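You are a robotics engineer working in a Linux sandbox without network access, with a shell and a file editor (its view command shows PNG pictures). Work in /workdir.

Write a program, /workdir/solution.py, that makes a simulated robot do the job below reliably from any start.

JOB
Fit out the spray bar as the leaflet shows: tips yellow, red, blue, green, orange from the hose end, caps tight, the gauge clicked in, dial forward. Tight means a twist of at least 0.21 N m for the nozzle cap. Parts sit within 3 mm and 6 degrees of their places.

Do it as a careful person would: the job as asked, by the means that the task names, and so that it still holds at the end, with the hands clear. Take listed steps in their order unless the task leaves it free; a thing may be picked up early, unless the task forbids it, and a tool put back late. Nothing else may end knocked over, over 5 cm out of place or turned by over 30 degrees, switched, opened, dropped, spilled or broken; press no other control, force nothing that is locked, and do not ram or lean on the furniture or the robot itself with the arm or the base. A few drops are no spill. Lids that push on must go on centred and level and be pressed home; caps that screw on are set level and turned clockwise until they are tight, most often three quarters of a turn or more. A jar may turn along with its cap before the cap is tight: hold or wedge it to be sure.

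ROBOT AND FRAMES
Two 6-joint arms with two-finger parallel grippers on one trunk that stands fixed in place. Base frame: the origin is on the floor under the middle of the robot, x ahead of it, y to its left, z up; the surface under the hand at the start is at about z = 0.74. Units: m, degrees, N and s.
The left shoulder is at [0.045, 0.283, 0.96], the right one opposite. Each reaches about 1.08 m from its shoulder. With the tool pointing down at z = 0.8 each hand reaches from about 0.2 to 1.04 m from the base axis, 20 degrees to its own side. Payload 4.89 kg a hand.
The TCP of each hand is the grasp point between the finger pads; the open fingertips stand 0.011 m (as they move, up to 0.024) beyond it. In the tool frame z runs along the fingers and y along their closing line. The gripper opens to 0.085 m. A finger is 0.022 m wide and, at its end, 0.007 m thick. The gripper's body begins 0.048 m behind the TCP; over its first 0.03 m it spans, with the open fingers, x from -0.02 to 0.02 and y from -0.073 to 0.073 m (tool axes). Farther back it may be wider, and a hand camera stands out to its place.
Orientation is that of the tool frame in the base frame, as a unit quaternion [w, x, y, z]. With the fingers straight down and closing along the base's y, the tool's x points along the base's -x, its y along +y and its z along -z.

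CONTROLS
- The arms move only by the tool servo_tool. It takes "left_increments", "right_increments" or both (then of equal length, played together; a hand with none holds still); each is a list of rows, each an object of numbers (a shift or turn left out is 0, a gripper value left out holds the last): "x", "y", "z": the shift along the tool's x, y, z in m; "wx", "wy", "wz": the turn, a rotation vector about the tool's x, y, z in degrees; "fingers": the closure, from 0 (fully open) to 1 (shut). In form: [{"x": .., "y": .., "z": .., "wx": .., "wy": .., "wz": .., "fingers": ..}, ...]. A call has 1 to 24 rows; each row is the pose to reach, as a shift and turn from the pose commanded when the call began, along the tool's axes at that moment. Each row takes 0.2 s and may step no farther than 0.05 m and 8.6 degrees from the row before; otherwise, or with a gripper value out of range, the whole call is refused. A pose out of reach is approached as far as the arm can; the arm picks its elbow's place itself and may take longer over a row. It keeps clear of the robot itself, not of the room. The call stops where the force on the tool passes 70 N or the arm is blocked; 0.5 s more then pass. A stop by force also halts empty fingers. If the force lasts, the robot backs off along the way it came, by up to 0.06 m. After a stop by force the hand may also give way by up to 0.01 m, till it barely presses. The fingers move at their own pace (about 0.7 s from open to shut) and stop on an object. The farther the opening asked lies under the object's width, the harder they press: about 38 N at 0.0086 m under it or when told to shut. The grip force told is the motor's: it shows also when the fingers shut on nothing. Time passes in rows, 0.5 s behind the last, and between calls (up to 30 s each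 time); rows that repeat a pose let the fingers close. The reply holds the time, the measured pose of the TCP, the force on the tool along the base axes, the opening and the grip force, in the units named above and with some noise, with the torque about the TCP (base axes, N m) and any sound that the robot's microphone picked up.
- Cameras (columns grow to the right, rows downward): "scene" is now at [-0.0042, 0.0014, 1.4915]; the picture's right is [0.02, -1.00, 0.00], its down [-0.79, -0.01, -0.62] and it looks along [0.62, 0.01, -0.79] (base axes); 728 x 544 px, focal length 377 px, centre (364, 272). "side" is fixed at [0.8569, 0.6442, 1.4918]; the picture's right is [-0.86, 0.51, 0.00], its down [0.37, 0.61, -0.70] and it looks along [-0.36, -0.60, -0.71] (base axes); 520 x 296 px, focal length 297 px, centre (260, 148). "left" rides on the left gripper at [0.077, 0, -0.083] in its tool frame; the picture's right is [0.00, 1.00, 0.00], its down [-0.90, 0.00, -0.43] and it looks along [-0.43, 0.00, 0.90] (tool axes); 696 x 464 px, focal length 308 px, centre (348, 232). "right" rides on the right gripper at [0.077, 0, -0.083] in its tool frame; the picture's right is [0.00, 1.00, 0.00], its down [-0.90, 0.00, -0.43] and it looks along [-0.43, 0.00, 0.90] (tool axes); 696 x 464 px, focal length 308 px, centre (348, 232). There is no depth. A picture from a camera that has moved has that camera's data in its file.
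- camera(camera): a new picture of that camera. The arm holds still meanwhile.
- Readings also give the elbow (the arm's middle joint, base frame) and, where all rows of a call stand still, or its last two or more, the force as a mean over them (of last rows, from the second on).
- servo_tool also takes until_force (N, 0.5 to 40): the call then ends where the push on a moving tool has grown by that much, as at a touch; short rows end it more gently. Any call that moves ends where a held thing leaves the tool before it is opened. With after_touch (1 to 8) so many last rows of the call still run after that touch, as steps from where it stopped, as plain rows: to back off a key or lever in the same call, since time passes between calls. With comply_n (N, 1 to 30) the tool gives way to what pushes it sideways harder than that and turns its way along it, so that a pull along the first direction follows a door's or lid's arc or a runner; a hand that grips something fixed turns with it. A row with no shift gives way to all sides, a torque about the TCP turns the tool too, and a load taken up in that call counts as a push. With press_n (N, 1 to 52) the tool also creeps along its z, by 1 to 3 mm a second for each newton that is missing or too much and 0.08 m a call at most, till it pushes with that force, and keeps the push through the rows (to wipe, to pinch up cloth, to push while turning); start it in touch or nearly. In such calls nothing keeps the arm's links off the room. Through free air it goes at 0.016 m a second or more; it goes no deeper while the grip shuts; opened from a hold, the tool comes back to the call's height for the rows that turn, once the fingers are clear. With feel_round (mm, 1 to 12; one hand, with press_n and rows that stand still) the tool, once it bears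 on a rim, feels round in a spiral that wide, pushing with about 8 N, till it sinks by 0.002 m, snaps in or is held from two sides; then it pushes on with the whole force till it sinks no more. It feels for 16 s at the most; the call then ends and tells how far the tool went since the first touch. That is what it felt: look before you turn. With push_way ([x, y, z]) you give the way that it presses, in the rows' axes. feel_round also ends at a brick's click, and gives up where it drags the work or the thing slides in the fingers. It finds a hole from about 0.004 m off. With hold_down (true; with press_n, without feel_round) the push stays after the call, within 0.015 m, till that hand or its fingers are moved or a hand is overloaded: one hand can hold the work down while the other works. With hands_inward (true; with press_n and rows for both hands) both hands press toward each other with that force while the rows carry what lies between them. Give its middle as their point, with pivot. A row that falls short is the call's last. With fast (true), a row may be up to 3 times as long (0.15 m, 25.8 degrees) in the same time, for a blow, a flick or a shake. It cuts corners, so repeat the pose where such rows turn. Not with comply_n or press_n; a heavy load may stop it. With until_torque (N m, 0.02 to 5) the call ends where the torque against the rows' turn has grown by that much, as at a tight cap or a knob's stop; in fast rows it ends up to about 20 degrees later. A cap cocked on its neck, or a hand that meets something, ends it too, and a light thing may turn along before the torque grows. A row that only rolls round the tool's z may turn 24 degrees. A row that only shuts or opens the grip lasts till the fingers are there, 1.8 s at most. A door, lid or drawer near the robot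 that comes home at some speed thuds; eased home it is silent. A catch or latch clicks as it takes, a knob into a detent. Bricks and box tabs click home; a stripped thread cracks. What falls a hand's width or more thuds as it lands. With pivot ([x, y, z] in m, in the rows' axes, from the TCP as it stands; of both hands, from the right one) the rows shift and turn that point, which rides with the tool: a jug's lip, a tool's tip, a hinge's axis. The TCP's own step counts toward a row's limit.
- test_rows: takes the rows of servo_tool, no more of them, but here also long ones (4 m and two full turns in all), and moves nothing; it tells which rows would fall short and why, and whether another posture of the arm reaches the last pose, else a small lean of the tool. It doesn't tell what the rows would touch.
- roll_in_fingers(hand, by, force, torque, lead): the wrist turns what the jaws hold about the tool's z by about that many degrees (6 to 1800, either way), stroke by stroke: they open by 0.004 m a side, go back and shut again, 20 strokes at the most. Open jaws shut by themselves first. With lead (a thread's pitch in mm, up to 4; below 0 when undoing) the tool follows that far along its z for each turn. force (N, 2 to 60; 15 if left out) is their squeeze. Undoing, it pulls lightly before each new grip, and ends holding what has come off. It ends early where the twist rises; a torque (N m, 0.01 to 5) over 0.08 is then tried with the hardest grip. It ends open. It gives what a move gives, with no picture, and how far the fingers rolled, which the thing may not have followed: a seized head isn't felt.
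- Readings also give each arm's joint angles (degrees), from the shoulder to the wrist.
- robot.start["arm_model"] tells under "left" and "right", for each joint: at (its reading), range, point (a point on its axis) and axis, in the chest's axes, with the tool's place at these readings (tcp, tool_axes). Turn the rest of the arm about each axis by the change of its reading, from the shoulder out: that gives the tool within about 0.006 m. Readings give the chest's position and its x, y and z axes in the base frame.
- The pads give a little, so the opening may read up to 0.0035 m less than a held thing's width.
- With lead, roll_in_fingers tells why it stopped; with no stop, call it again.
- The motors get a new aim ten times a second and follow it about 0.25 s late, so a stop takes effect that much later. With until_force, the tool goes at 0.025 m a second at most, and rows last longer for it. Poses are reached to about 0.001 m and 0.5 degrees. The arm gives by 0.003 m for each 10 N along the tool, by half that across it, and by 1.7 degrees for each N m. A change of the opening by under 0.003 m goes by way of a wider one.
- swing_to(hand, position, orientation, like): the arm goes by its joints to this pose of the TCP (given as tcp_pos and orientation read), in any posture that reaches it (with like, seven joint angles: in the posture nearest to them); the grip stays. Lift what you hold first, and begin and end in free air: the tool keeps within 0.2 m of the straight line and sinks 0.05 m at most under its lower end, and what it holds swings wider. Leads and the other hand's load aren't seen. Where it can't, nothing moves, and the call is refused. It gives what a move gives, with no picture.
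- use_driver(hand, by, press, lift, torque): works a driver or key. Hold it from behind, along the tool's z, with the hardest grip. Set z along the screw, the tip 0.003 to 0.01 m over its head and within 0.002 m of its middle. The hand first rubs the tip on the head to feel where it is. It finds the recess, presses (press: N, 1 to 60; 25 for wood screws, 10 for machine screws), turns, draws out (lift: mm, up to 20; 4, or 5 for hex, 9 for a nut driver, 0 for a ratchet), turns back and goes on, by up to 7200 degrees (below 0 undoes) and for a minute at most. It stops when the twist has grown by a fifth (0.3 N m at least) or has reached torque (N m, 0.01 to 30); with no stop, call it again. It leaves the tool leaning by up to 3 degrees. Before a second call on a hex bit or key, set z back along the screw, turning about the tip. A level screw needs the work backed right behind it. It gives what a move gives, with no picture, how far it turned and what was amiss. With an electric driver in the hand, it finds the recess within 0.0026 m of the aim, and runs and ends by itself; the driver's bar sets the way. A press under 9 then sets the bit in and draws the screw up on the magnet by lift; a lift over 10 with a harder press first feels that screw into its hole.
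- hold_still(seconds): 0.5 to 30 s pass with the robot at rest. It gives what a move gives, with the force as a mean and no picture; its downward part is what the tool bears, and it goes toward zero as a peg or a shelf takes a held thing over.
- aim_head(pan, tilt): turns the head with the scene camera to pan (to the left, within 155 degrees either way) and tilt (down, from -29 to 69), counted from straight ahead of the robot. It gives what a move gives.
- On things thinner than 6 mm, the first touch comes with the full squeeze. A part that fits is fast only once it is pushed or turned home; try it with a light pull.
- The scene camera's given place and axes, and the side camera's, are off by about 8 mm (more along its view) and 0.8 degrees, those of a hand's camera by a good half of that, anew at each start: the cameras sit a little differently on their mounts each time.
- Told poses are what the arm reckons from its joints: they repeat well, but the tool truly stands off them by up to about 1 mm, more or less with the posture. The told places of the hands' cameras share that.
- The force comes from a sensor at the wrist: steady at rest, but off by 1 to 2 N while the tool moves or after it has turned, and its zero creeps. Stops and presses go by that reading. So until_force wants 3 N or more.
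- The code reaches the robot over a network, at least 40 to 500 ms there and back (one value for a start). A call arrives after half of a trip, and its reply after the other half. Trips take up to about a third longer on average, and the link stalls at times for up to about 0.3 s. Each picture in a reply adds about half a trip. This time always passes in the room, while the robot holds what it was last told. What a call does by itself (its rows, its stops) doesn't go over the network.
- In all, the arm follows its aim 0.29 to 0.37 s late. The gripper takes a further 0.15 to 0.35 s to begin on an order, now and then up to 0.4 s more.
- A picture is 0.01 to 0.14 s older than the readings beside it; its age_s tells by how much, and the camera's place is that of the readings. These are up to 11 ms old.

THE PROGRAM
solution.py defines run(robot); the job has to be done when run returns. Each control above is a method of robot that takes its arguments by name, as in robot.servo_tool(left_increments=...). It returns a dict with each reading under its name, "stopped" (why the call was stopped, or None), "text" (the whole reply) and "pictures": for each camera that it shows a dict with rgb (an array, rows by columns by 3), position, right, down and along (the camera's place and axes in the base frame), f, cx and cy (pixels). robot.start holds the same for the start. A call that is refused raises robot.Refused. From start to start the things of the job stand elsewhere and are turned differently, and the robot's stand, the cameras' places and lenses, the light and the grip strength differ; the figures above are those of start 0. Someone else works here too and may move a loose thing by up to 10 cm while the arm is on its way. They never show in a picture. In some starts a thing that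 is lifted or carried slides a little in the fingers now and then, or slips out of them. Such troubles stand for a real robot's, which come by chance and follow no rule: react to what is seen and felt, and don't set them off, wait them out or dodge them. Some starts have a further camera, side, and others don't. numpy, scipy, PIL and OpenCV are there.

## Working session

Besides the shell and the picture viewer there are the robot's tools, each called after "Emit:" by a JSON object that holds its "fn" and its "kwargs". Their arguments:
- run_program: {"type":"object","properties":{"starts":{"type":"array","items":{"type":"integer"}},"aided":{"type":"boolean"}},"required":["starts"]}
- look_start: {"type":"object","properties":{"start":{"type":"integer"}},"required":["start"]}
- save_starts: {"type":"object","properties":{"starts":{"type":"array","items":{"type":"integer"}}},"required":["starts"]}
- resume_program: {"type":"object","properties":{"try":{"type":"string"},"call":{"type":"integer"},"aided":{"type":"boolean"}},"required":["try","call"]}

Start 0 reads:
time: 0.0
left_tcp_pos: [0.5771, 0.2296, 1.0242]
left_orientation: [0.0, -0.001, 1.0, -0.001]
left_contact_force: [0.0, 0.0, 0.0]
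left_moment: [0.0, 0.0, 0.0]
left_width: 0.0852
left_grip_force: 0.0
left_joint angles: [6.1, 8.1, 0.0, 98.9, 107.0, 89.9, 6.2]
left_elbow: [0.118, 0.4071, 1.3811]
right_tcp_pos: [0.7123, -0.287, 1.0123]
right_orientation: [0.0, -0.001, 1.0, 0.0]
right_contact_force: [0.0, 0.0, 0.0]
right_moment: [0.0, 0.0, 0.0]
right_width: 0.0852
right_grip_force: 0.0
right_joint angles: [-0.1, 23.8, 0.0, 80.2, 104.0, 90.0, -0.2]
right_elbow: [0.232, -0.4129, 1.3488]
chest position: [-0.0, -0.0, 0.96]
chest axes: [[1.0, 0.0004, 0.0], [-0.0004, 1.0, 0.0], [0.0, 0.0, 1.0]]
head pan, tilt: [1.0, 51.8]
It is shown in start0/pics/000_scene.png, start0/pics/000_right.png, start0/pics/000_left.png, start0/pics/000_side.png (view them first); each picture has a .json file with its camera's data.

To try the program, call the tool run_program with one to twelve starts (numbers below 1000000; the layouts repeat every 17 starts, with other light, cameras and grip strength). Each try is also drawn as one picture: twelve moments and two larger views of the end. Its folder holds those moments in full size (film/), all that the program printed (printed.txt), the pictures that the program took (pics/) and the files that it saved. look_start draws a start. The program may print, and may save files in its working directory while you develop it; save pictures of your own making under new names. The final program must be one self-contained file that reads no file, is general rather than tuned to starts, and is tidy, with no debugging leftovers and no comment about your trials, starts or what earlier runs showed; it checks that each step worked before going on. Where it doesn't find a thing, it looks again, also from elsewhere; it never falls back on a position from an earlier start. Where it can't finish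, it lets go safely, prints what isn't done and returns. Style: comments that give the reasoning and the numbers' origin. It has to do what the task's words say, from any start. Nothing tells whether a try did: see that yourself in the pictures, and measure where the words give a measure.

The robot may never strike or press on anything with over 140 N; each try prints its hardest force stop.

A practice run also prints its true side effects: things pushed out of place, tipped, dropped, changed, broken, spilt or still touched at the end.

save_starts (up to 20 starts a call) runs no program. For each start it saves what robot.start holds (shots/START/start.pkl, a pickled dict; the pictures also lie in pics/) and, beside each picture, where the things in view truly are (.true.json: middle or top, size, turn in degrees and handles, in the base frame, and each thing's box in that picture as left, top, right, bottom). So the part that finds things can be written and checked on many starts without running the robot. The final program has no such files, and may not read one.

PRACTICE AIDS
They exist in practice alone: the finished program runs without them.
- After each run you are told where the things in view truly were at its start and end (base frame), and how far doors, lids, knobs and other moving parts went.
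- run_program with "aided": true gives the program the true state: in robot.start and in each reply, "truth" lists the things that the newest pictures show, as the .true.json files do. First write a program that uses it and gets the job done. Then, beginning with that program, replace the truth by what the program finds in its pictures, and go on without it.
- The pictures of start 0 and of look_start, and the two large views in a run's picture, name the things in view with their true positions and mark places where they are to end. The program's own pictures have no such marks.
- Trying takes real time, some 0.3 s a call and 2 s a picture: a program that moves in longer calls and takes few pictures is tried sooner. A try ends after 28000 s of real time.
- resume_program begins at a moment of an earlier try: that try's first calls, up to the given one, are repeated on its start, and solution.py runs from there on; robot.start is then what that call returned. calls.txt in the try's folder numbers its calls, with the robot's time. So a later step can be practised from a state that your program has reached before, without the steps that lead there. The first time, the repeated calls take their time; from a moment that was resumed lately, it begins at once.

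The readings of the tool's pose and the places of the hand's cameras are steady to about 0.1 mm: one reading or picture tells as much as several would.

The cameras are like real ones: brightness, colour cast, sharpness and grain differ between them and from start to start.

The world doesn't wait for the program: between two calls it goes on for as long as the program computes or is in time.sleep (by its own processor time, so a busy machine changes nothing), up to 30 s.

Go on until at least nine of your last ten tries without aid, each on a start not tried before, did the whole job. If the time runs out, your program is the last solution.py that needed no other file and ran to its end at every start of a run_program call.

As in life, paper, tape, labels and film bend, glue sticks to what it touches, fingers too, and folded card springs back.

```bash
cd /workdir; ls -laR . | head -50; cat start0/pics/*.json; nproc; python3 -V
```

```text
.:
total 16
drwxr-xr-x  4 agent agent 4096 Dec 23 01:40 .
drwxr-xr-x 22 root  root  4096 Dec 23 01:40 ..
drwxr-xr-x  2 agent agent 4096 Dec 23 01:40 pics
drwxr-xr-x  3 agent agent 4096 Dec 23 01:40 start0

./pics:
total 8
drwxr-xr-x 2 agent agent 4096 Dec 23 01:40 .
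drwxr-xr-x 4 agent agent 4096 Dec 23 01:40 ..

./start0:
total 12
drwxr-xr-x 3 agent agent 4096 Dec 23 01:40 .
drwxr-xr-x 4 agent agent 4096 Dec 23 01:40 ..
drwxr-xr-x 2 agent agent 4096 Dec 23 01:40 pics

./start0/pics:
total 1652
drwxr-xr-x 2 agent agent   4096 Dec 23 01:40 .
drwxr-xr-x 3 agent agent   4096 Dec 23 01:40 ..
-rw-r--r-- 1 agent agent    196 Jan  1  1970 000_left.json
-rw-r--r-- 1 agent agent 480258 Jan  1  1970 000_left.png
-rw-r--r-- 1 agent agent    196 Jan  1  1970 000_right.json
-rw-r--r-- 1 agent agent 352175 Jan  1  1970 000_right.png
-rw-r--r-- 1 agent agent    199 Jan  1  1970 000_scene.json
-rw-r--r-- 1 agent agent 563617 Jan  1  1970 000_scene.png
-rw-r--r-- 1 agent agent    198 Jan  1  1970 000_side.json
-rw-r--r-- 1 agent agent 264289 Jan  1  1970 000_side.png
{"position": [0.5003, 0.2302, 1.1065], "right": [-0.0015, 1.0, -0.0024], "down": [0.9027, 0.0024, 0.4302], "along": [0.4302, -0.0014, -0.9027], "f": 308.2, "cx": 348.0, "cy": 232.0, "age_s": 0.04}{"position": [0.6359, -0.2868, 1.0951], "right": [-0.0021, 1.0, -0.0018], "down": [0.9024, 0.0027, 0.431], "along": [0.431, -0.0007, -0.9024], "f": 308.2, "cx": 348.0, "cy": 232.0, "age_s": 0.052}{"position": [-0.0042, 0.0014, 1.4915], "right": [0.0171, -0.9999, 0.0], "down": [-0.7854, -0.0134, -0.6189], "along": [0.6188, 0.0106, -0.7855], "f": 377.2, "cx": 364.0, "cy": 272.0, "age_s": 0.037}{"position": [0.8569, 0.6442, 1.4918], "right": [-0.8578, 0.5141, 0.0], "down": [0.3672, 0.6128, -0.6997], "along": [-0.3597, -0.6002, -0.7144], "f": 296.7, "cx": 260.0, "cy": 148.0, "age_s": 0.024}2
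Python 3.13.15
```

View /workdir/start0/pics/000_scene.png

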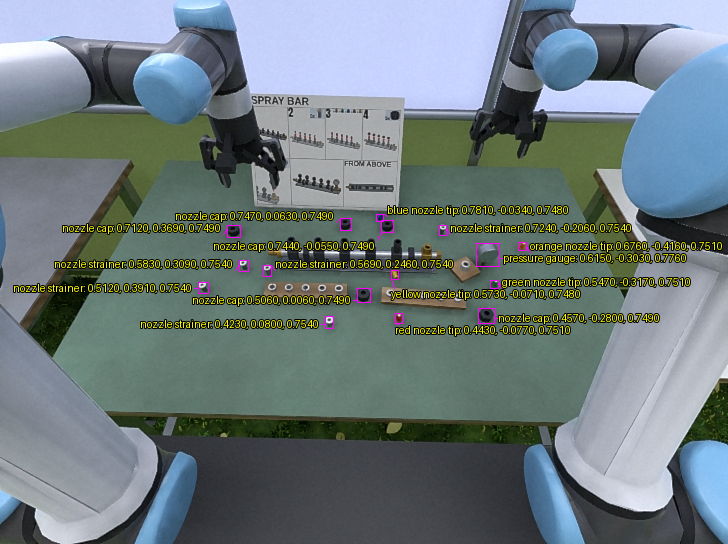

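View /workdir/start0/pics/000_right.png

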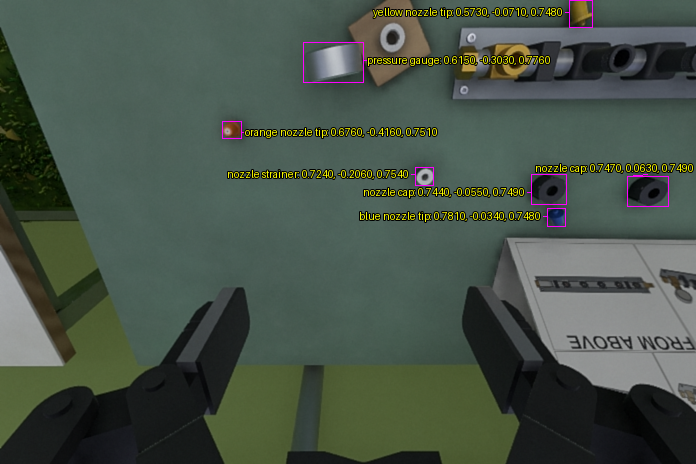

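View /workdir/start0/pics/000_left.png

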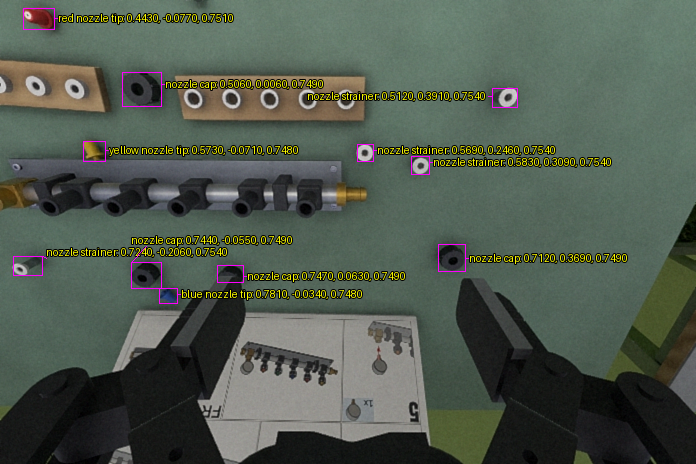

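View /workdir/start0/pics/000_side.png

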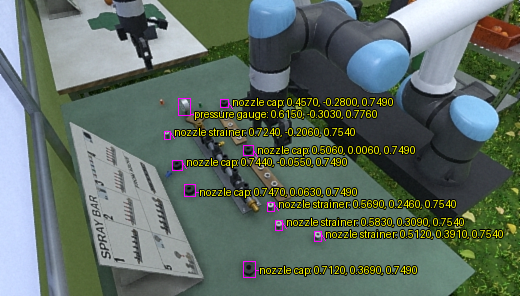

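Emit:
{"fn": "save_starts", "kwargs": {"starts": [0,1,2,3,4,5,6,7,8,9,10,11,12,13,14,15,16]}}

```text
shots/0: start.pkl, pics/000_scene.true.json, pics/000_right.true.json, pics/000_left.true.json, pics/000_side.true.json
shots/1: start.pkl, pics/000_scene.true.json, pics/000_right.true.json, pics/000_left.true.json, pics/000_side.true.json
shots/2: start.pkl, pics/000_scene.true.json, pics/000_right.true.json, pics/000_left.true.json, pics/000_side.true.json
shots/3: start.pkl, pics/000_scene.true.json, pics/000_right.true.json, pics/000_left.true.json, pics/000_side.true.json
shots/4: start.pkl, pics/000_scene.true.json, pics/000_right.true.json, pics/000_left.true.json, pics/000_side.true.json
shots/5: start.pkl, pics/000_scene.true.json, pics/000_right.true.json, pics/000_left.true.json, pics/000_side.true.json
shots/6: start.pkl, pics/000_scene.true.json, pics/000_right.true.json, pics/000_left.true.json, pics/000_side.true.json
shots/7: start.pkl, pics/000_scene.true.json, pics/000_right.true.json, pics/000_left.true.json, pics/000_side.true.json
shots/8: start.pkl, pics/000_scene.true.json, pics/000_right.true.json, pics/000_left.true.json, pics/000_side.true.json
shots/9: start.pkl, pics/000_scene.true.json, pics/000_right.true.json, pics/000_left.true.json, pics/000_side.true.json
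shots/10: start.pkl, pics/000_scene.true.json, pics/000_right.true.json, pics/000_left.true.json, pics/000_side.true.json
shots/11: start.pkl, pics/000_scene.true.json, pics/000_right.true.json, pics/000_left.true.json, pics/000_side.true.json
shots/12: start.pkl, pics/000_scene.true.json, pics/000_right.true.json, pics/000_left.true.json, pics/000_side.true.json
shots/13: start.pkl, pics/000_scene.true.json, pics/000_right.true.json, pics/000_left.true.json, pics/000_side.true.json
shots/14: start.pkl, pics/000_scene.true.json, pics/000_right.true.json, pics/000_left.true.json, pics/000_side.true.json
shots/15: start.pkl, pics/000_scene.true.json, pics/000_right.true.json, pics/000_left.true.json, pics/000_side.true.json
shots/16: start.pkl, pics/000_scene.true.json, pics/000_right.true.json, pics/000_left.true.json, pics/000_side.true.json
```

```bash
cd /workdir; ls shots/0 shots/0/pics; cat shots/0/pics/000_scene.true.json; python3 -c "
import pickle
d=pickle.load(open('shots/0/start.pkl','rb'))
for k,v in d.items():
    if k!='pictures': print(k,':',v)
print({k:{a:(b if a!='rgb' else b.shape) for a,b in v.items()} for k,v in d['pictures'].items()})
"; pip list 2>/dev/null; free -g; which gcc g++ cc
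```

```text
shots/0:
pics
start.pkl

shots/0/pics:
000_left.json
000_left.png
000_left.true.json
000_right.json
000_right.png
000_right.true.json
000_scene.json
000_scene.png
000_scene.true.json
000_side.json
000_side.png
000_side.true.json
{"time_s": 0.0, "things": [{"name": "nozzle strainer", "centre": [0.583, 0.309, 0.754], "size": [0.018, 0.018, 0.028], "yaw": 94.0, "tilt": 0, "foot_top_z": [0.74, 0.768], "box": [239, 260, 248, 271]}, {"name": "yellow nozzle tip", "centre": [0.573, -0.071, 0.748], "size": [0.018, 0.018, 0.022], "yaw": -87.0, "tilt": 102, "foot_top_z": [0.733, 0.762], "box": [391, 270, 398, 279]}, {"name": "nozzle strainer", "centre": [0.569, 0.246, 0.754], "size": [0.018, 0.018, 0.028], "yaw": 96.0, "tilt": 0, "foot_top_z": [0.74, 0.768], "box": [263, 265, 271, 276]}, {"name": "red nozzle tip", "centre": [0.443, -0.077, 0.751], "size": [0.018, 0.018, 0.022], "yaw": -127.0, "tilt": 0, "foot_top_z": [0.74, 0.762], "box": [395, 313, 402, 323]}, {"name": "nozzle strainer", "centre": [0.512, 0.391, 0.754], "size": [0.018, 0.018, 0.028], "yaw": 52.0, "tilt": 0, "foot_top_z": [0.74, 0.768], "box": [198, 282, 208, 293]}, {"name": "blue nozzle tip", "centre": [0.781, -0.034, 0.748], "size": [0.018, 0.018, 0.022], "yaw": 124.0, "tilt": 102, "foot_top_z": [0.735, 0.76], "box": [376, 214, 383, 221]}, {"name": "nozzle strainer", "centre": [0.423, 0.08, 0.754], "size": [0.018, 0.018, 0.028], "yaw": -33.0, "tilt": 0, "foot_top_z": [0.74, 0.768], "box": [325, 316, 333, 328]}, {"name": "green nozzle tip", "centre": [0.547, -0.317, 0.751], "size": [0.018, 0.018, 0.022], "yaw": -73.0, "tilt": 0, "foot_top_z": [0.74, 0.762], "box": [490, 280, 498, 288]}, {"name": "nozzle strainer", "centre": [0.724, -0.206, 0.754], "size": [0.018, 0.018, 0.028], "yaw": 116.0, "tilt": 0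, "foot_top_z": [0.74, 0.768], "box": [439, 225, 446, 235]}, {"name": "orange nozzle tip", "centre": [0.676, -0.416, 0.751], "size": [0.018, 0.018, 0.022], "yaw": 54.0, "tilt": 0, "foot_top_z": [0.74, 0.762], "box": [518, 242, 526, 250]}, {"name": "nozzle cap", "centre": [0.506, 0.006, 0.749], "size": [0.033, 0.03, 0.018], "yaw": -78.0, "tilt": 0, "foot_top_z": [0.74, 0.757], "box": [357, 288, 370, 302]}, {"name": "nozzle cap", "centre": [0.712, 0.369, 0.749], "size": [0.033, 0.03, 0.018], "yaw": 126.0, "tilt": 0, "foot_top_z": [0.74, 0.757], "box": [227, 225, 240, 237]}, {"name": "nozzle cap", "centre": [0.747, 0.063, 0.749], "size": [0.033, 0.03, 0.018], "yaw": 129.0, "tilt": 0, "foot_top_z": [0.74, 0.757], "box": [340, 218, 351, 230]}, {"name": "nozzle cap", "centre": [0.457, -0.28, 0.749], "size": [0.033, 0.03, 0.018], "yaw": 80.0, "tilt": 0, "foot_top_z": [0.74, 0.757], "box": [478, 308, 494, 323]}, {"name": "nozzle cap", "centre": [0.744, -0.055, 0.749], "size": [0.033, 0.03, 0.018], "yaw": -165.0, "tilt": 0, "foot_top_z": [0.74, 0.757], "box": [381, 220, 393, 232]}, {"name": "pressure gauge", "centre": [0.615, -0.303, 0.776], "size": [0.05, 0.022, 0.072], "yaw": 101.0, "tilt": 0, "foot_top_z": [0.74, 0.812], "box": [476, 243, 499, 266]}]}stopped : None
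text : time: 0.0
left_tcp_pos: [0.5771, 0.2296, 1.0242]
left_orientation: [0.0, -0.001, 1.0, -0.001]
left_contact_force: [0.0, 0.0, 0.0]
left_moment: [0.0, 0.0, 0.0]
left_width: 0.0852
left_grip_force: 0.0
left_joint angles: [6.1, 8.1, 0.0, 98.9, 107.0, 89.9, 6.2]
left_elbow: [0.118, 0.4071, 1.3811]
right_tcp_pos: [0.7123, -0.287, 1.0123]
right_orientation: [0.0, -0.001, 1.0, 0.0]
right_contact_force: [0.0, 0.0, 0.0]
right_moment: [0.0, 0.0, 0.0]
right_width: 0.0852
right_grip_force: 0.0
right_joint angles: [-0.1, 23.8, 0.0, 80.2, 104.0, 90.0, -0.2]
right_elbow: [0.232, -0.4129, 1.3488]
chest position: [-0.0, -0.0, 0.96]
chest axes: [[1.0, 0.0004, 0.0], [-0.0004, 1.0, 0.0], [0.0, 0.0, 1.0]]
head pan, tilt: [1.0, 51.8]
time : 0.0
left_tcp_pos : [0.5771, 0.2296, 1.0242]
left_orientation : [0.0, -0.001, 1.0, -0.001]
left_contact_force : [0.0, 0.0, 0.0]
left_moment : [0.0, 0.0, 0.0]
left_width : 0.0852
left_grip_force : 0.0
left_joint angles : [6.1, 8.1, 0.0, 98.9, 107.0, 89.9, 6.2]
left_elbow : [0.118, 0.4071, 1.3811]
right_tcp_pos : [0.7123, -0.287, 1.0123]
right_orientation : [0.0, -0.001, 1.0, 0.0]
right_contact_force : [0.0, 0.0, 0.0]
right_moment : [0.0, 0.0, 0.0]
right_width : 0.0852
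right_grip_force : 0.0
right_joint angles : [-0.1, 23.8, 0.0, 80.2, 104.0, 90.0, -0.2]
right_elbow : [0.232, -0.4129, 1.3488]
chest position : [-0.0, -0.0, 0.96]
chest axes : [[1.0, 0.0004, 0.0], [-0.0004, 1.0, 0.0], [0.0, 0.0, 1.0]]
head pan, tilt : [1.0, 51.8]
arm_model : {'left': {'at': [6.14, 8.05, 0.0, 98.95, 107.0, 89.92, 6.18], 'range': [[-170.0, 170.0], [-95.0, 112.0], [0.0, 0.0], [2.0, 164.0], [-66.0, 273.0], [-170.0, 170.0], [-175.0, 175.0]], 'point': [[0.06, 0.42, 0.0], [0.0452, 0.2828, 0.0], [0.0452, 0.2828, 0.0], [0.1184, 0.4067, 0.4208], [0.4912, 0.3666, 0.3062], [0.4776, 0.2403, 0.3062], [0.577, 0.2295, 0.2062]], 'axis': [[0.0, 0.0, -1.0], [0.1069, 0.9943, 0.0], [0.0, 0.0, 0.0], [0.1069, 0.9943, 0.0], [-0.1069, -0.9943, 0.0], [0.9943, -0.1069, 0.0], [0.0001, 0.0014, 1.0]], 'slides': [False, False, False, False, False, False, False], 'tcp': [0.577, 0.2293, 0.0642], 'tool_axes': [[-1.0, -0.0007, 0.0001], [-0.0007, 1.0, -0.0014], [-0.0001, -0.0014, -1.0]]}, 'right': {'at': [-0.1, 23.8, 0.0, 80.17, 104.01, 90.04, -0.17], 'range': [[-170.0, 170.0], [-95.0, 112.0], [0.0, 0.0], [2.0, 164.0], [-66.0, 273.0], [-170.0, 170.0], [-175.0, 175.0]], 'point': [[0.06, -0.42, 0.0], [0.0602, -0.282, 0.0], [0.0602, -0.282, 0.0], [0.2315, -0.4133, 0.3889], [0.6119, -0.414, 0.2942], [0.6121, -0.287, 0.2942], [0.7122, -0.2872, 0.1943]], 'axis': [[0.0, 0.0, 1.0], [0.0017, 1.0, 0.0], [0.0, 0.0, 0.0], [0.0017, 1.0, 0.0], [-0.0017, -1.0, 0.0], [-1.0, 0.0017, -0.0007], [0.0007, -0.0007, -1.0]], 'slides': [False, False, False, False, False, False, False], 'tcp': [0.7123, -0.2873, 0.0523], 'tool_axes': [[-1.0, -0.0013, -0.0007], [-0.0013, 1.0, -0.0007], [0.0007, -0.0007, -1.0]]}}
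{'scene': {'position': array([-4.2000e-03,  1.4000e-03,  1.4915e+00]), 'right': array([ 0.0171, -0.9999,  0.    ]), 'down': array([-0.7854, -0.0134, -0.6189]), 'along': array([ 0.6188,  0.0106, -0.7855]), 'f': 377.2, 'cx': 364.0, 'cy': 272.0, 'age_s': 0.037, 'rgb': (544, 728, 3)}, 'right': {'position': array([ 0.6359, -0.2868,  1.0951]), 'right': array([-0.0021,  1.    , -0.0018]), 'down': array([0.9024, 0.0027, 0.431 ]), 'along': array([ 4.310e-01, -7.000e-04, -9.024e-01]), 'f': 308.2, 'cx': 348.0, 'cy': 232.0, 'age_s': 0.052, 'rgb': (464, 696, 3)}, 'left': {'position': array([0.5003, 0.2302, 1.1065]), 'right': array([-0.0015,  1.    , -0.0024]), 'down': array([0.9027, 0.0024, 0.4302]), 'along': array([ 0.4302, -0.0014, -0.9027]), 'f': 308.2, 'cx': 348.0, 'cy': 232.0, 'age_s': 0.04, 'rgb': (464, 696, 3)}, 'side': {'position': array([0.8569, 0.6442, 1.4918]), 'right': array([-0.8578,  0.5141,  0.    ]), 'down': array([ 0.3672,  0.6128, -0.6997]), 'along': array([-0.3597, -0.6002, -0.7144]), 'f': 296.7, 'cx': 260.0, 'cy': 148.0, 'age_s': 0.024, 'rgb': (296, 520, 3)}}
               total        used        free      shared  buff/cache   available
Mem:               3           0           3           0           0           3
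Swap:              0           0           0which: no gcc in (/usr/local/sbin:/usr/local/bin:/usr/sbin:/usr/bin:/sbin:/bin)
which: no g++ in (/usr/local/sbin:/usr/local/bin:/usr/sbin:/usr/bin:/sbin:/bin)
which: no cc in (/usr/local/sbin:/usr/local/bin:/usr/sbin:/usr/bin:/sbin:/bin)
```

View /workdir/shots/1/pics/000_scene.png

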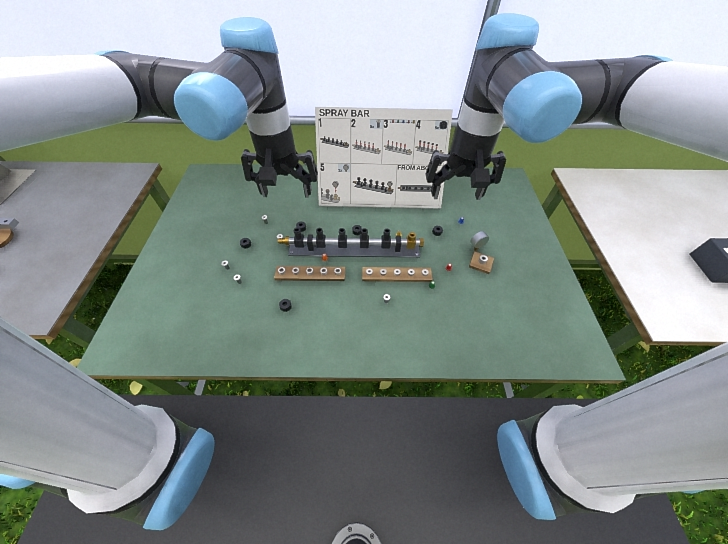

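```bash
cd /workdir; mkdir -p dev; cat > dev/lay.py <<'E'
import json,glob,pickle,numpy as np,cv2
for s in range(17):
    T={}
    for f in glob.glob(f'shots/{s}/pics/*.true.json'):
        for t in json.load(open(f))['things']:
            T[(t['name'],tuple(t['centre']))]=t
    d=pickle.load(open(f'shots/{s}/start.pkl','rb'))
    print('--',s,len(T),list(d['pictures']),d['chest position'],d['left_tcp_pos'],d['right_tcp_pos'],d['head pan, tilt'],[(p['f'],p['rgb'].shape[:2]) for p in d['pictures'].values()][:3])
    o=[]
    for k,t in sorted(T.items()):
        n=t['name'].replace('nozzle ','').replace('pressure ','')[:3]
        o.append(f"{n}({t['centre'][0]:.2f},{t['centre'][1]:.2f}"+(f",{t['centre'][2]},y{t['yaw']:.0f}" if n=='gau' else '')+(f",T{t['tilt']}" if t['tilt'] else '')+")")
    print(' '.join(o))
    print({(t['name'][-3:],tuple(t['size'])) for t in T.values()})
E
python3 dev/lay.py; python3 -c "
import cv2,numpy as np,scipy
print(cv2.__version__,np.__version__,scipy.__version__)
ims=[cv2.resize(cv2.imread(f'shots/{s}/pics/000_scene.png')[80:380,130:600],None,fx=1.3,fy=1.3) for s in range(2,14)]
cv2.imwrite('dev/sheet.png',np.vstack([np.hstack(ims[i:i+3]) for i in range(0,12,3)]))
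"
```

```text
-- 0 16 ['scene', 'right', 'left', 'side'] [-0.0, -0.0, 0.96] [0.5771, 0.2296, 1.0242] [0.7123, -0.287, 1.0123] [1.0, 51.8] [(377.2, (544, 728)), (308.2, (464, 696)), (308.2, (464, 696))]
blu(0.78,-0.03,T102) gre(0.55,-0.32) cap(0.46,-0.28) cap(0.51,0.01) cap(0.71,0.37) cap(0.74,-0.06) cap(0.75,0.06) str(0.42,0.08) str(0.51,0.39) str(0.57,0.25) str(0.58,0.31) str(0.72,-0.21) ora(0.68,-0.42) gau(0.61,-0.30,0.776,y101) red(0.44,-0.08) yel(0.57,-0.07,T102)
{('tip', (0.018, 0.018, 0.022)), ('uge', (0.05, 0.022, 0.072)), ('ner', (0.018, 0.018, 0.028)), ('cap', (0.033, 0.03, 0.018))}
-- 1 16 ['scene', 'right', 'left', 'side'] [0.0, 0.0002, 0.96] [0.5357, 0.1648, 1.0271] [0.5208, -0.2064, 1.0389] [0.9, 53.3] [(309.5, (544, 728)), (308.2, (464, 696)), (308.2, (464, 696))]
blu(0.73,-0.33) gre(0.48,-0.20) cap(0.41,0.20) cap(0.62,0.36) cap(0.69,0.01) cap(0.69,-0.24) cap(0.70,0.19) str(0.42,-0.07) str(0.48,0.34) str(0.53,0.39) str(0.64,0.25) str(0.72,0.31) ora(0.57,0.11) gau(0.61,-0.35,0.776,y113) red(0.54,-0.26) yel(0.67,-0.12)
{('tip', (0.018, 0.018, 0.022)), ('uge', (0.05, 0.022, 0.072)), ('ner', (0.018, 0.018, 0.028)), ('cap', (0.033, 0.03, 0.018))}
-- 2 16 ['scene', 'right', 'left', 'side'] [-0.0, -0.0, 0.9602] [0.6993, 0.3422, 1.0534] [0.5748, -0.2012, 1.082] [7.2, 47.3] [(277.0, (544, 728)), (308.2, (464, 696)), (308.2, (464, 696))]
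blu(0.83,-0.10) gre(0.85,-0.16) cap(0.72,0.44) cap(0.77,0.37) cap(0.77,0.14) cap(0.82,0.21) cap(0.83,0.10) str(0.55,0.03) str(0.67,0.10) str(0.68,0.40) str(0.80,0.27) str(0.81,-0.03) ora(0.61,-0.24) gau(0.76,0.04,0.754,y-177,T90) red(0.56,-0.12) yel(0.75,-0.14)
{('tip', (0.018, 0.018, 0.022)), ('uge', (0.05, 0.022, 0.072)), ('ner', (0.018, 0.018, 0.028)), ('cap', (0.033, 0.03, 0.018))}
-- 3 16 ['scene', 'right', 'left', 'side'] [0.0002, -0.0, 0.9601] [0.5216, 0.2048, 1.1061] [0.5996, -0.1869, 1.0842] [4.4, 49.2] [(317.3, (544, 728)), (308.2, (464, 696)), (308.2, (464, 696))]
blu(0.56,-0.01) gre(0.68,0.05) cap(0.46,0.20) cap(0.51,-0.23) cap(0.51,0.12) cap(0.73,0.37) cap(0.91,-0.21) str(0.67,0.19) str(0.76,0.48) str(0.79,-0.14) str(0.79,0.00,T83) str(0.83,0.11) ora(0.57,-0.17) gau(0.79,-0.32,0.776,y-19) red(0.56,0.08) yel(0.67,-0.08)
{('tip', (0.018, 0.018, 0.022)), ('uge', (0.05, 0.022, 0.072)), ('ner', (0.018, 0.018, 0.028)), ('cap', (0.033, 0.03, 0.018))}
-- 4 16 ['scene', 'right', 'left', 'side'] [0.0, -0.0, 0.96] [0.4915, 0.2693, 1.0878] [0.6025, -0.2026, 1.1063] [11.9, 49.0] [(282.7, (544, 728)), (308.2, (464, 696)), (308.2, (464, 696))]
blu(0.80,-0.19) gre(0.76,0.00) cap(0.53,-0.10) cap(0.80,0.50) cap(0.83,0.16) cap(0.83,0.04) cap(0.94,0.28) str(0.61,0.35) str(0.65,0.08,T82) str(0.76,0.28) str(0.78,0.10,T82) str(0.80,0.11) ora(0.78,-0.06) gau(0.85,-0.05,0.776,y89) red(0.81,0.28) yel(0.67,-0.03)
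{('tip', (0.018, 0.018, 0.022)), ('uge', (0.05, 0.022, 0.072)), ('ner', (0.018, 0.018, 0.028)), ('cap', (0.033, 0.03, 0.018))}
-- 5 16 ['scene', 'right', 'left', 'side'] [-0.0001, 0.0001, 0.9601] [0.4987, 0.2565, 1.0903] [0.5488, -0.1142, 1.1082] [1.1, 51.7] [(286.0, (544, 728)), (308.2, (464, 696)), (308.2, (464, 696))]
blu(0.71,-0.11,T31) gre(0.40,-0.09) cap(0.38,-0.06) cap(0.47,0.10) cap(0.68,0.29) cap(0.68,-0.24) cap(0.92,0.26) str(0.49,0.21) str(0.51,0.25) str(0.63,0.40) str(0.71,0.17) str(0.73,-0.06) ora(0.49,-0.06) gau(0.59,-0.27,0.776,y-151) red(0.80,0.18) yel(0.48,-0.00)
{('tip', (0.018, 0.018, 0.022)), ('uge', (0.05, 0.022, 0.072)), ('ner', (0.018, 0.018, 0.028)), ('cap', (0.033, 0.03, 0.018))}
-- 6 16 ['scene', 'right', 'left', 'side'] [-0.0002, -0.0, 0.96] [0.6492, 0.4614, 1.0548] [0.5422, -0.1412, 1.109] [16.4, 48.7] [(293.8, (544, 728)), (308.2, (464, 696)), (308.2, (464, 696))]
blu(0.67,0.22,T102) gre(0.42,0.02) cap(0.56,0.56) cap(0.63,-0.11) cap(0.71,0.53) cap(0.73,-0.15) cap(0.81,0.41) str(0.44,0.10) str(0.47,0.29) str(0.54,0.39) str(0.56,0.13) str(0.70,0.11) ora(0.51,-0.15) gau(0.72,0.02,0.776,y146) red(0.66,0.16) yel(0.63,-0.10)
{('tip', (0.018, 0.018, 0.022)), ('uge', (0.05, 0.022, 0.072)), ('ner', (0.018, 0.018, 0.028)), ('cap', (0.033, 0.03, 0.018))}
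-- 7 16 ['scene', 'right', 'left', 'side'] [0.0001, 0.0001, 0.9599] [0.5343, 0.1692, 1.1184] [0.5601, -0.2263, 1.0717] [0.1, 49.1] [(334.2, (544, 728)), (308.2, (464, 696)), (308.2, (464, 696))]
blu(0.74,0.06) gre(0.47,-0.26) cap(0.45,0.31) cap(0.50,-0.27) cap(0.78,0.26) cap(0.86,-0.34) cap(0.87,0.25) str(0.49,-0.14) str(0.58,0.23) str(0.64,0.03) str(0.67,0.31) str(0.75,0.13) ora(0.53,-0.35) gau(0.70,-0.27,0.776,y-133) red(0.75,0.00) yel(0.74,-0.14)
{('tip', (0.018, 0.018, 0.022)), ('uge', (0.05, 0.022, 0.072)), ('ner', (0.018, 0.018, 0.028)), ('cap', (0.033, 0.03, 0.018))}
-- 8 16 ['scene', 'right', 'left', 'side'] [0.0002, -0.0001, 0.9601] [0.5467, 0.2498, 1.1008] [0.5336, -0.1708, 1.0286] [4.6, 48.5] [(327.6, (544, 728)), (308.2, (464, 696)), (308.2, (464, 696))]
blu(0.51,-0.08,T102) gre(0.69,-0.03) cap(0.71,-0.26) cap(0.72,0.26) cap(0.75,0.34) cap(0.80,-0.07) cap(0.85,0.36) str(0.56,0.04) str(0.57,0.21) str(0.59,0.33) str(0.68,0.18) str(0.82,0.12) ora(0.55,-0.24) gau(0.81,-0.32,0.776,y-11) red(0.80,0.25) yel(0.77,-0.17)
{('tip', (0.018, 0.018, 0.022)), ('uge', (0.05, 0.022, 0.072)), ('ner', (0.018, 0.018, 0.028)), ('cap', (0.033, 0.03, 0.018))}
-- 9 16 ['scene', 'right', 'left', 'side'] [0.0002, 0.0001, 0.96] [0.5434, 0.3125, 1.1158] [0.5173, -0.2166, 1.0397] [-0.3, 49.0] [(276.2, (544, 728)), (308.2, (464, 696)), (308.2, (464, 696))]
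blu(0.66,-0.32) gre(0.66,-0.18) cap(0.46,0.10) cap(0.73,0.34) cap(0.81,0.33) cap(0.81,0.01) cap(0.85,-0.30) str(0.55,-0.01) str(0.64,0.34) str(0.67,0.09) str(0.81,0.09) str(0.84,0.14) ora(0.64,-0.11) gau(0.83,-0.14,0.776,y-114) red(0.54,-0.09) yel(0.54,0.09)
{('tip', (0.018, 0.018, 0.022)), ('uge', (0.05, 0.022, 0.072)), ('ner', (0.018, 0.018, 0.028)), ('cap', (0.033, 0.03, 0.018))}
-- 10 16 ['scene', 'right', 'left', 'side'] [-0.0, 0.0001, 0.96] [0.4741, -0.0084, 1.1212] [0.376, -0.4163, 1.0853] [-15.2, 48.9] [(277.2, (544, 728)), (308.2, (464, 696)), (308.2, (464, 696))]
blu(0.50,-0.43) gre(0.47,-0.17) cap(0.46,-0.05) cap(0.49,-0.15) cap(0.57,-0.60) cap(0.62,0.09) cap(0.82,-0.61) str(0.48,-0.37) str(0.60,-0.09,T82) str(0.60,-0.18) str(0.74,-0.06) str(0.76,-0.13) ora(0.74,-0.48) gau(0.79,-0.40,0.776,y-26) red(0.61,-0.33) yel(0.72,-0.14)
{('tip', (0.018, 0.018, 0.022)), ('uge', (0.05, 0.022, 0.072)), ('ner', (0.018, 0.018, 0.028)), ('cap', (0.033, 0.03, 0.018))}
-- 11 16 ['scene', 'right', 'left', 'side'] [-0.0, -0.0001, 0.9599] [0.5187, 0.2136, 1.1213] [0.5931, -0.2159, 1.1012] [9.6, 50.2] [(320.7, (544, 728)), (308.2, (464, 696)), (308.2, (464, 696))]
blu(0.74,0.24) gre(0.52,0.32) cap(0.54,-0.17) cap(0.64,-0.17) cap(0.69,0.47) cap(0.79,0.28) cap(0.82,0.53) str(0.59,0.50) str(0.61,0.30) str(0.69,0.36) str(0.75,0.01) str(0.80,0.18) ora(0.59,-0.03) gau(0.55,-0.24,0.776,y14) red(0.47,-0.04) yel(0.60,0.16,T180)
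{('tip', (0.018, 0.018, 0.022)), ('uge', (0.05, 0.022, 0.072)), ('ner', (0.018, 0.018, 0.028)), ('cap', (0.033, 0.03, 0.018))}
-- 12 16 ['scene', 'right', 'left', 'side'] [0.0001, 0.0002, 0.9599] [0.6133, 0.1004, 1.025] [0.6545, -0.3413, 1.0455] [-10.6, 51.4] [(332.0, (544, 728)), (308.2, (464, 696)), (308.2, (464, 696))]
blu(0.72,-0.29) gre(0.78,-0.13) cap(0.42,-0.16) cap(0.76,-0.22) cap(0.76,-0.09) cap(0.79,0.23) cap(0.80,0.03) str(0.56,0.05) str(0.63,-0.20) str(0.68,0.27) str(0.70,0.16) str(0.71,0.20) ora(0.54,-0.33) gau(0.56,-0.41,0.776,y57) red(0.72,0.00) yel(0.73,-0.18)
{('tip', (0.018, 0.018, 0.022)), ('uge', (0.05, 0.022, 0.072)), ('ner', (0.018, 0.018, 0.028)), ('cap', (0.033, 0.03, 0.018))}
-- 13 16 ['scene', 'right', 'left', 'side'] [0.0002, 0.0002, 0.9599] [0.6206, 0.4178, 1.117] [0.5531, -0.0865, 1.0314] [9.2, 51.2] [(311.1, (544, 728)), (308.2, (464, 696)), (308.2, (464, 696))]
blu(0.68,0.05,T102) gre(0.43,0.32) cap(0.45,-0.20) cap(0.55,0.40) cap(0.62,-0.13) cap(0.66,0.37) cap(0.71,0.14) str(0.42,0.28) str(0.46,0.11) str(0.48,0.40) str(0.58,0.53) str(0.75,0.04) ora(0.51,-0.24) gau(0.74,-0.06,0.776,y-93) red(0.57,0.12) yel(0.44,-0.07)
{('tip', (0.018, 0.018, 0.022)), ('uge', (0.05, 0.022, 0.072)), ('ner', (0.018, 0.018, 0.028)), ('cap', (0.033, 0.03, 0.018))}
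-- 14 16 ['scene', 'right', 'left', 'side'] [-0.0001, -0.0001, 0.9599] [0.5165, 0.2174, 1.0806] [0.5821, -0.1688, 1.0396] [-1.9, 50.1] [(359.6, (544, 728)), (308.2, (464, 696)), (308.2, (464, 696))]
blu(0.56,-0.33) gre(0.56,-0.29) cap(0.49,-0.33) cap(0.57,0.35) cap(0.75,0.08) cap(0.80,-0.02) cap(0.80,0.14) str(0.52,0.23) str(0.68,0.32) str(0.71,-0.16) str(0.71,0.22) str(0.80,0.26) ora(0.74,-0.06) gau(0.66,-0.45,0.776,y90) red(0.52,-0.19) yel(0.50,0.02)
{('tip', (0.018, 0.018, 0.022)), ('uge', (0.05, 0.022, 0.072)), ('ner', (0.018, 0.018, 0.028)), ('cap', (0.033, 0.03, 0.018))}
-- 15 16 ['scene', 'right', 'left', 'side'] [-0.0003, 0.0, 0.96] [0.5222, 0.2025, 1.0502] [0.6955, -0.3546, 1.0361] [3.2, 52.3] [(301.2, (544, 728)), (308.2, (464, 696)), (308.2, (464, 696))]
blu(0.72,-0.06) gre(0.43,-0.06) cap(0.40,-0.10) cap(0.58,0.39) cap(0.61,0.30) cap(0.68,-0.27) cap(0.78,0.21) str(0.47,0.12) str(0.51,-0.09) str(0.53,0.31) str(0.75,-0.01) str(0.79,-0.01) ora(0.47,0.05) gau(0.68,-0.40,0.776,y48) red(0.81,-0.24) yel(0.58,-0.26)
{('tip', (0.018, 0.018, 0.022)), ('uge', (0.05, 0.022, 0.072)), ('ner', (0.018, 0.018, 0.028)), ('cap', (0.033, 0.03, 0.018))}
-- 16 16 ['scene', 'right', 'left', 'side'] [-0.0, 0.0001, 0.9599] [0.5254, 0.3143, 1.0426] [0.5463, -0.1261, 1.0513] [1.6, 48.3] [(342.7, (544, 728)), (308.2, (464, 696)), (308.2, (464, 696))]
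blu(0.73,-0.42) gre(0.64,-0.34) cap(0.52,0.20) cap(0.53,0.10) cap(0.78,0.28) cap(0.81,-0.41) cap(0.81,-0.18) str(0.63,0.02) str(0.68,0.38) str(0.69,0.04) str(0.77,0.04) str(0.85,0.32) ora(0.82,-0.07) gau(0.76,-0.27,0.776,y17) red(0.67,0.29) yel(0.58,-0.26)
{('tip', (0.018, 0.018, 0.022)), ('uge', (0.05, 0.022, 0.072)), ('ner', (0.018, 0.018, 0.028)), ('cap', (0.033, 0.03, 0.018))}
4.12.0 2.3.5 1.16.1
```

View /workdir/dev/sheet.png

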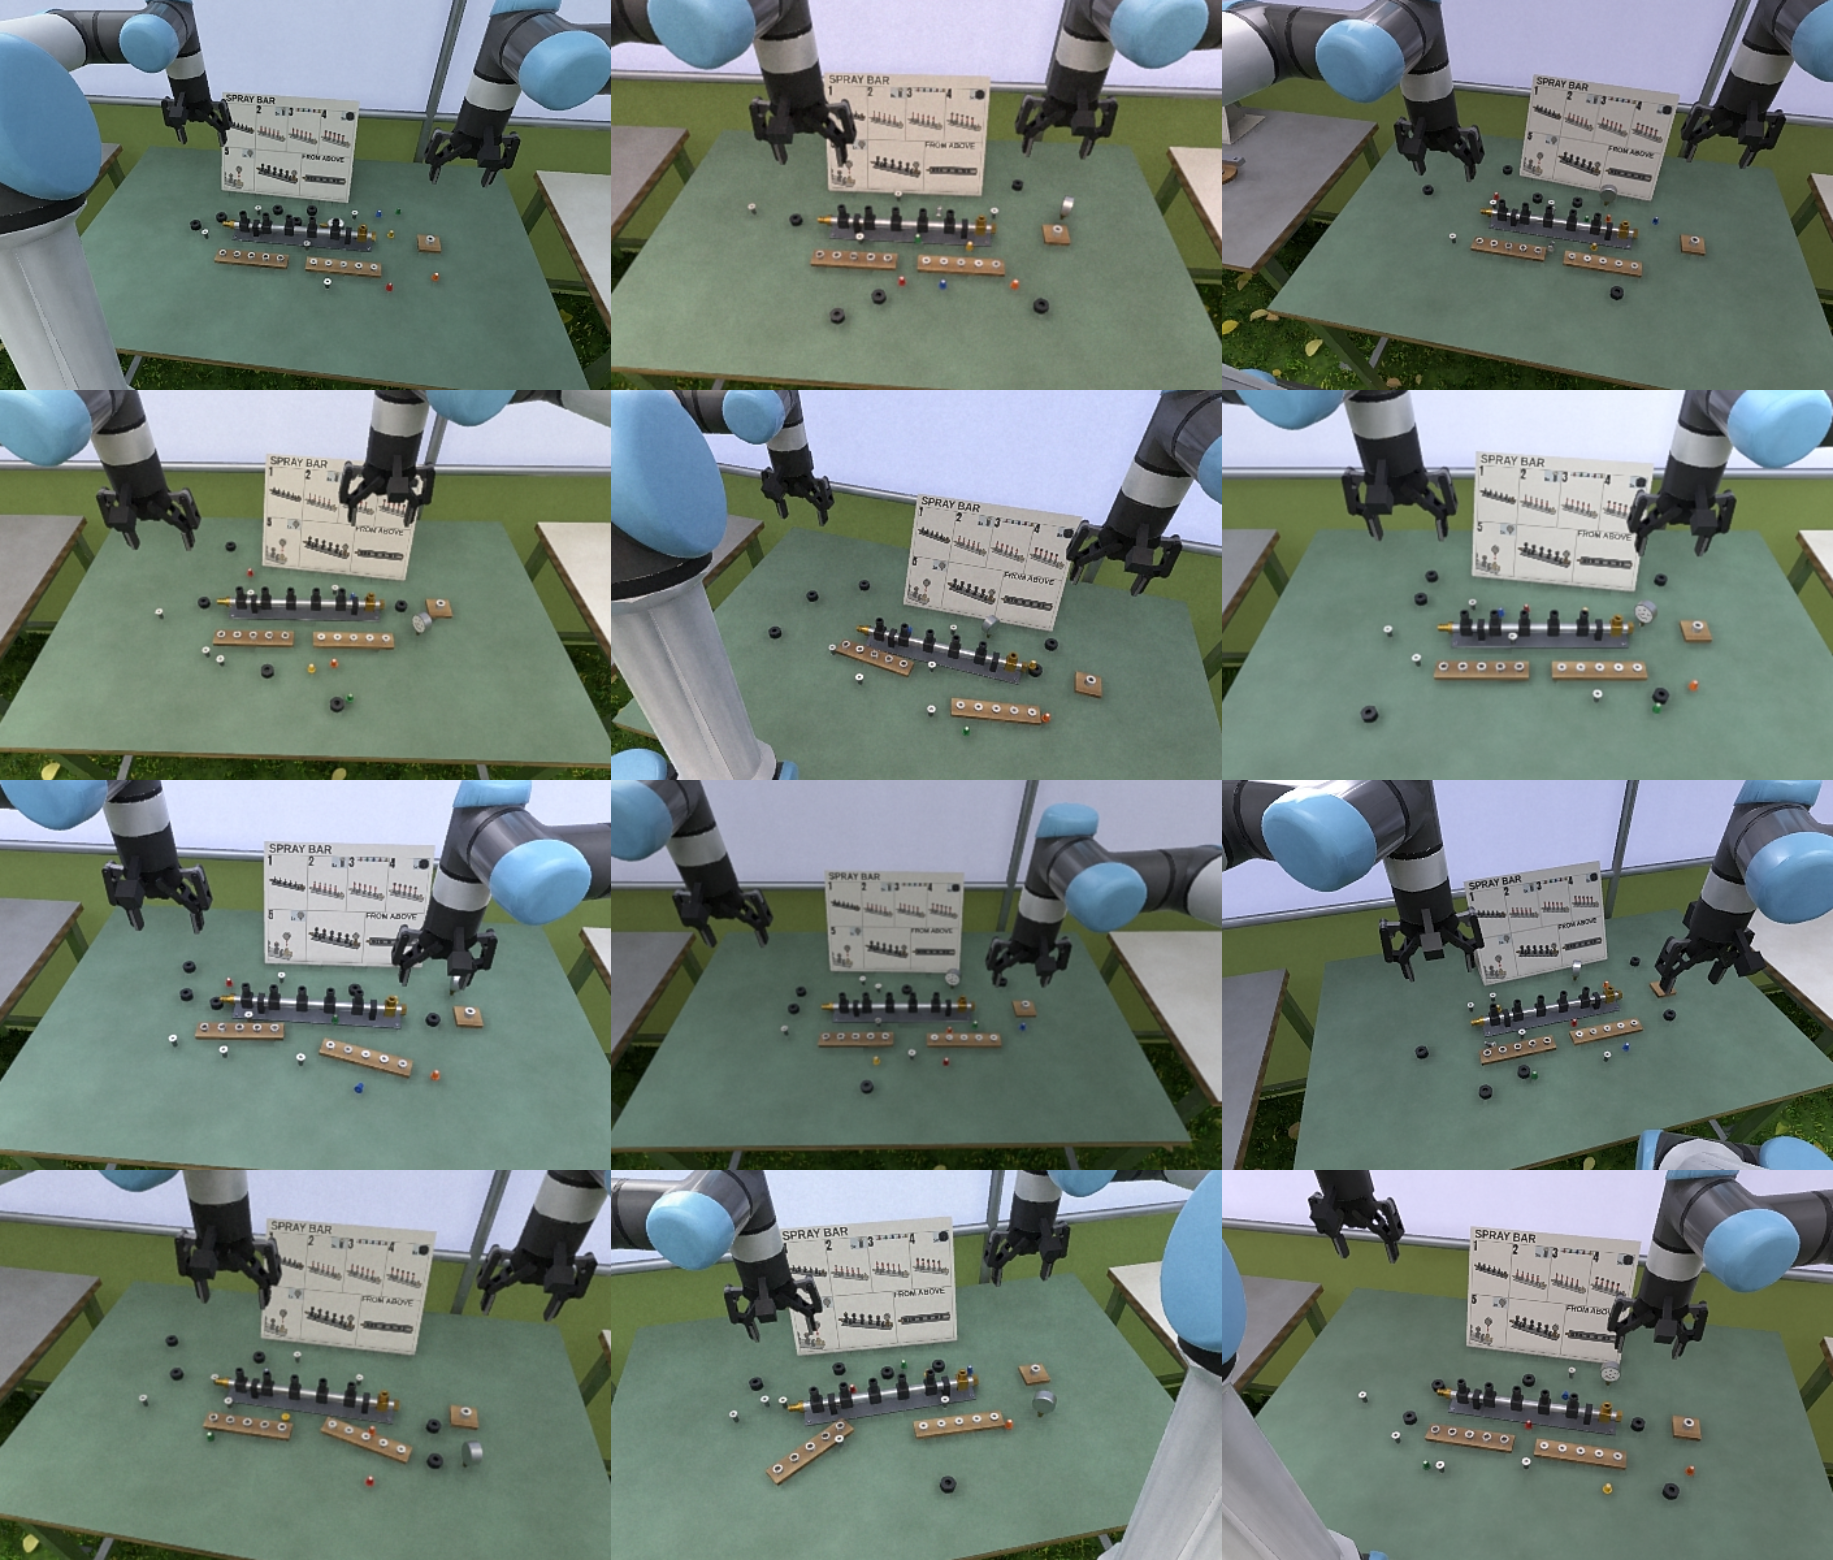

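```bash
cd /workdir; cat > dev/base.py <<'E'
import numpy as np, pickle, time
from scipy.spatial.transform import Rotation as Rot
def q2R(q): return Rot.from_quat([q[1],q[2],q[3],q[0]]).as_matrix()
def rv(v): return Rot.from_rotvec(np.radians(np.asarray(v,float))).as_matrix()
DOWN=np.diag([-1.,1,-1])
CAMP=np.array([0.077,0,-0.083]); CAMA=np.array([-0.4305,0,0.9026])
class Arm:
    def __init__(s,robot,side):
        s.r=robot; s.side=side; s.upd(robot.start)
    def upd(s,d):
        s.d=d; s.p=np.array(d[s.side+'_tcp_pos']); s.R=q2R(d[s.side+'_orientation']); s.F=np.array(d[s.side+'_contact_force']); s.w=d[s.side+'_width']; return d
    def rows(s,p,R,step=0.045,ang=8,fingers=None):
        dp=s.R.T@(np.array(p)-s.p); w=np.degrees(Rot.from_matrix(s.R.T@R).as_rotvec())
        n=max(1,int(np.ceil(max(np.linalg.norm(dp)/step,np.linalg.norm(w)/ang))))
        o=[]
        for i in range(1,n+1):
            r=dict(zip(['x','y','z','wx','wy','wz'],map(float,np.r_[dp,w]*i/n)))
            if fingers is not None: r['fingers']=fingers
            o.append(r)
        return o
    def servo(s,rows,**k): return s.upd(s.r.servo_tool(**{s.side+'_increments':rows},**k))
    def go(s,p,R=None,step=0.045,ang=8,fingers=None,**k):
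        R=s.R if R is None else R
        while True:
            rows=s.rows(p,R,step,ang,fingers)
            d=s.servo(rows[:24],**k)
            if len(rows)<=24 or d['stopped']: return d
    def view(s,target,dist,R):
        cam=np.array(target)-R@CAMA*dist
        return s.go(cam-R@CAMP,R)
    def pic(s): return s.r.camera(camera=s.side)['pictures'][s.side]
E
cat dev/base.py > solution.py; cat >> solution.py <<'E'
def run(robot):
    print([a for a in dir(robot)])
    print(robot.start.get('truth'))
    L=Arm(robot,'left'); R=Arm(robot,'right')
    t=time.time()
    d=R.go([0.5,-0.45,1.0]); print(d['text'],list(d['pictures']),time.time()-t)
    for y,z in [(0.1,0.88),(0.2,0.93),(0.1,0.93),(0.0,0.93),(0.0,0.82),(0.1,0.82),(0.2,0.82)]:
        t=time.time()
        d=L.view([0.87+(z-0.82)*0.3,y,z],0.3 if z==0.88 else 0.17,rv([0,-35,0])@DOWN); print(d['stopped'],list(d['pictures']),time.time()-t)
        t=time.time()
        d=robot.camera(camera='left'); print(time.time()-t)
    print(d['text'])
E
```

```text
(no output)
```

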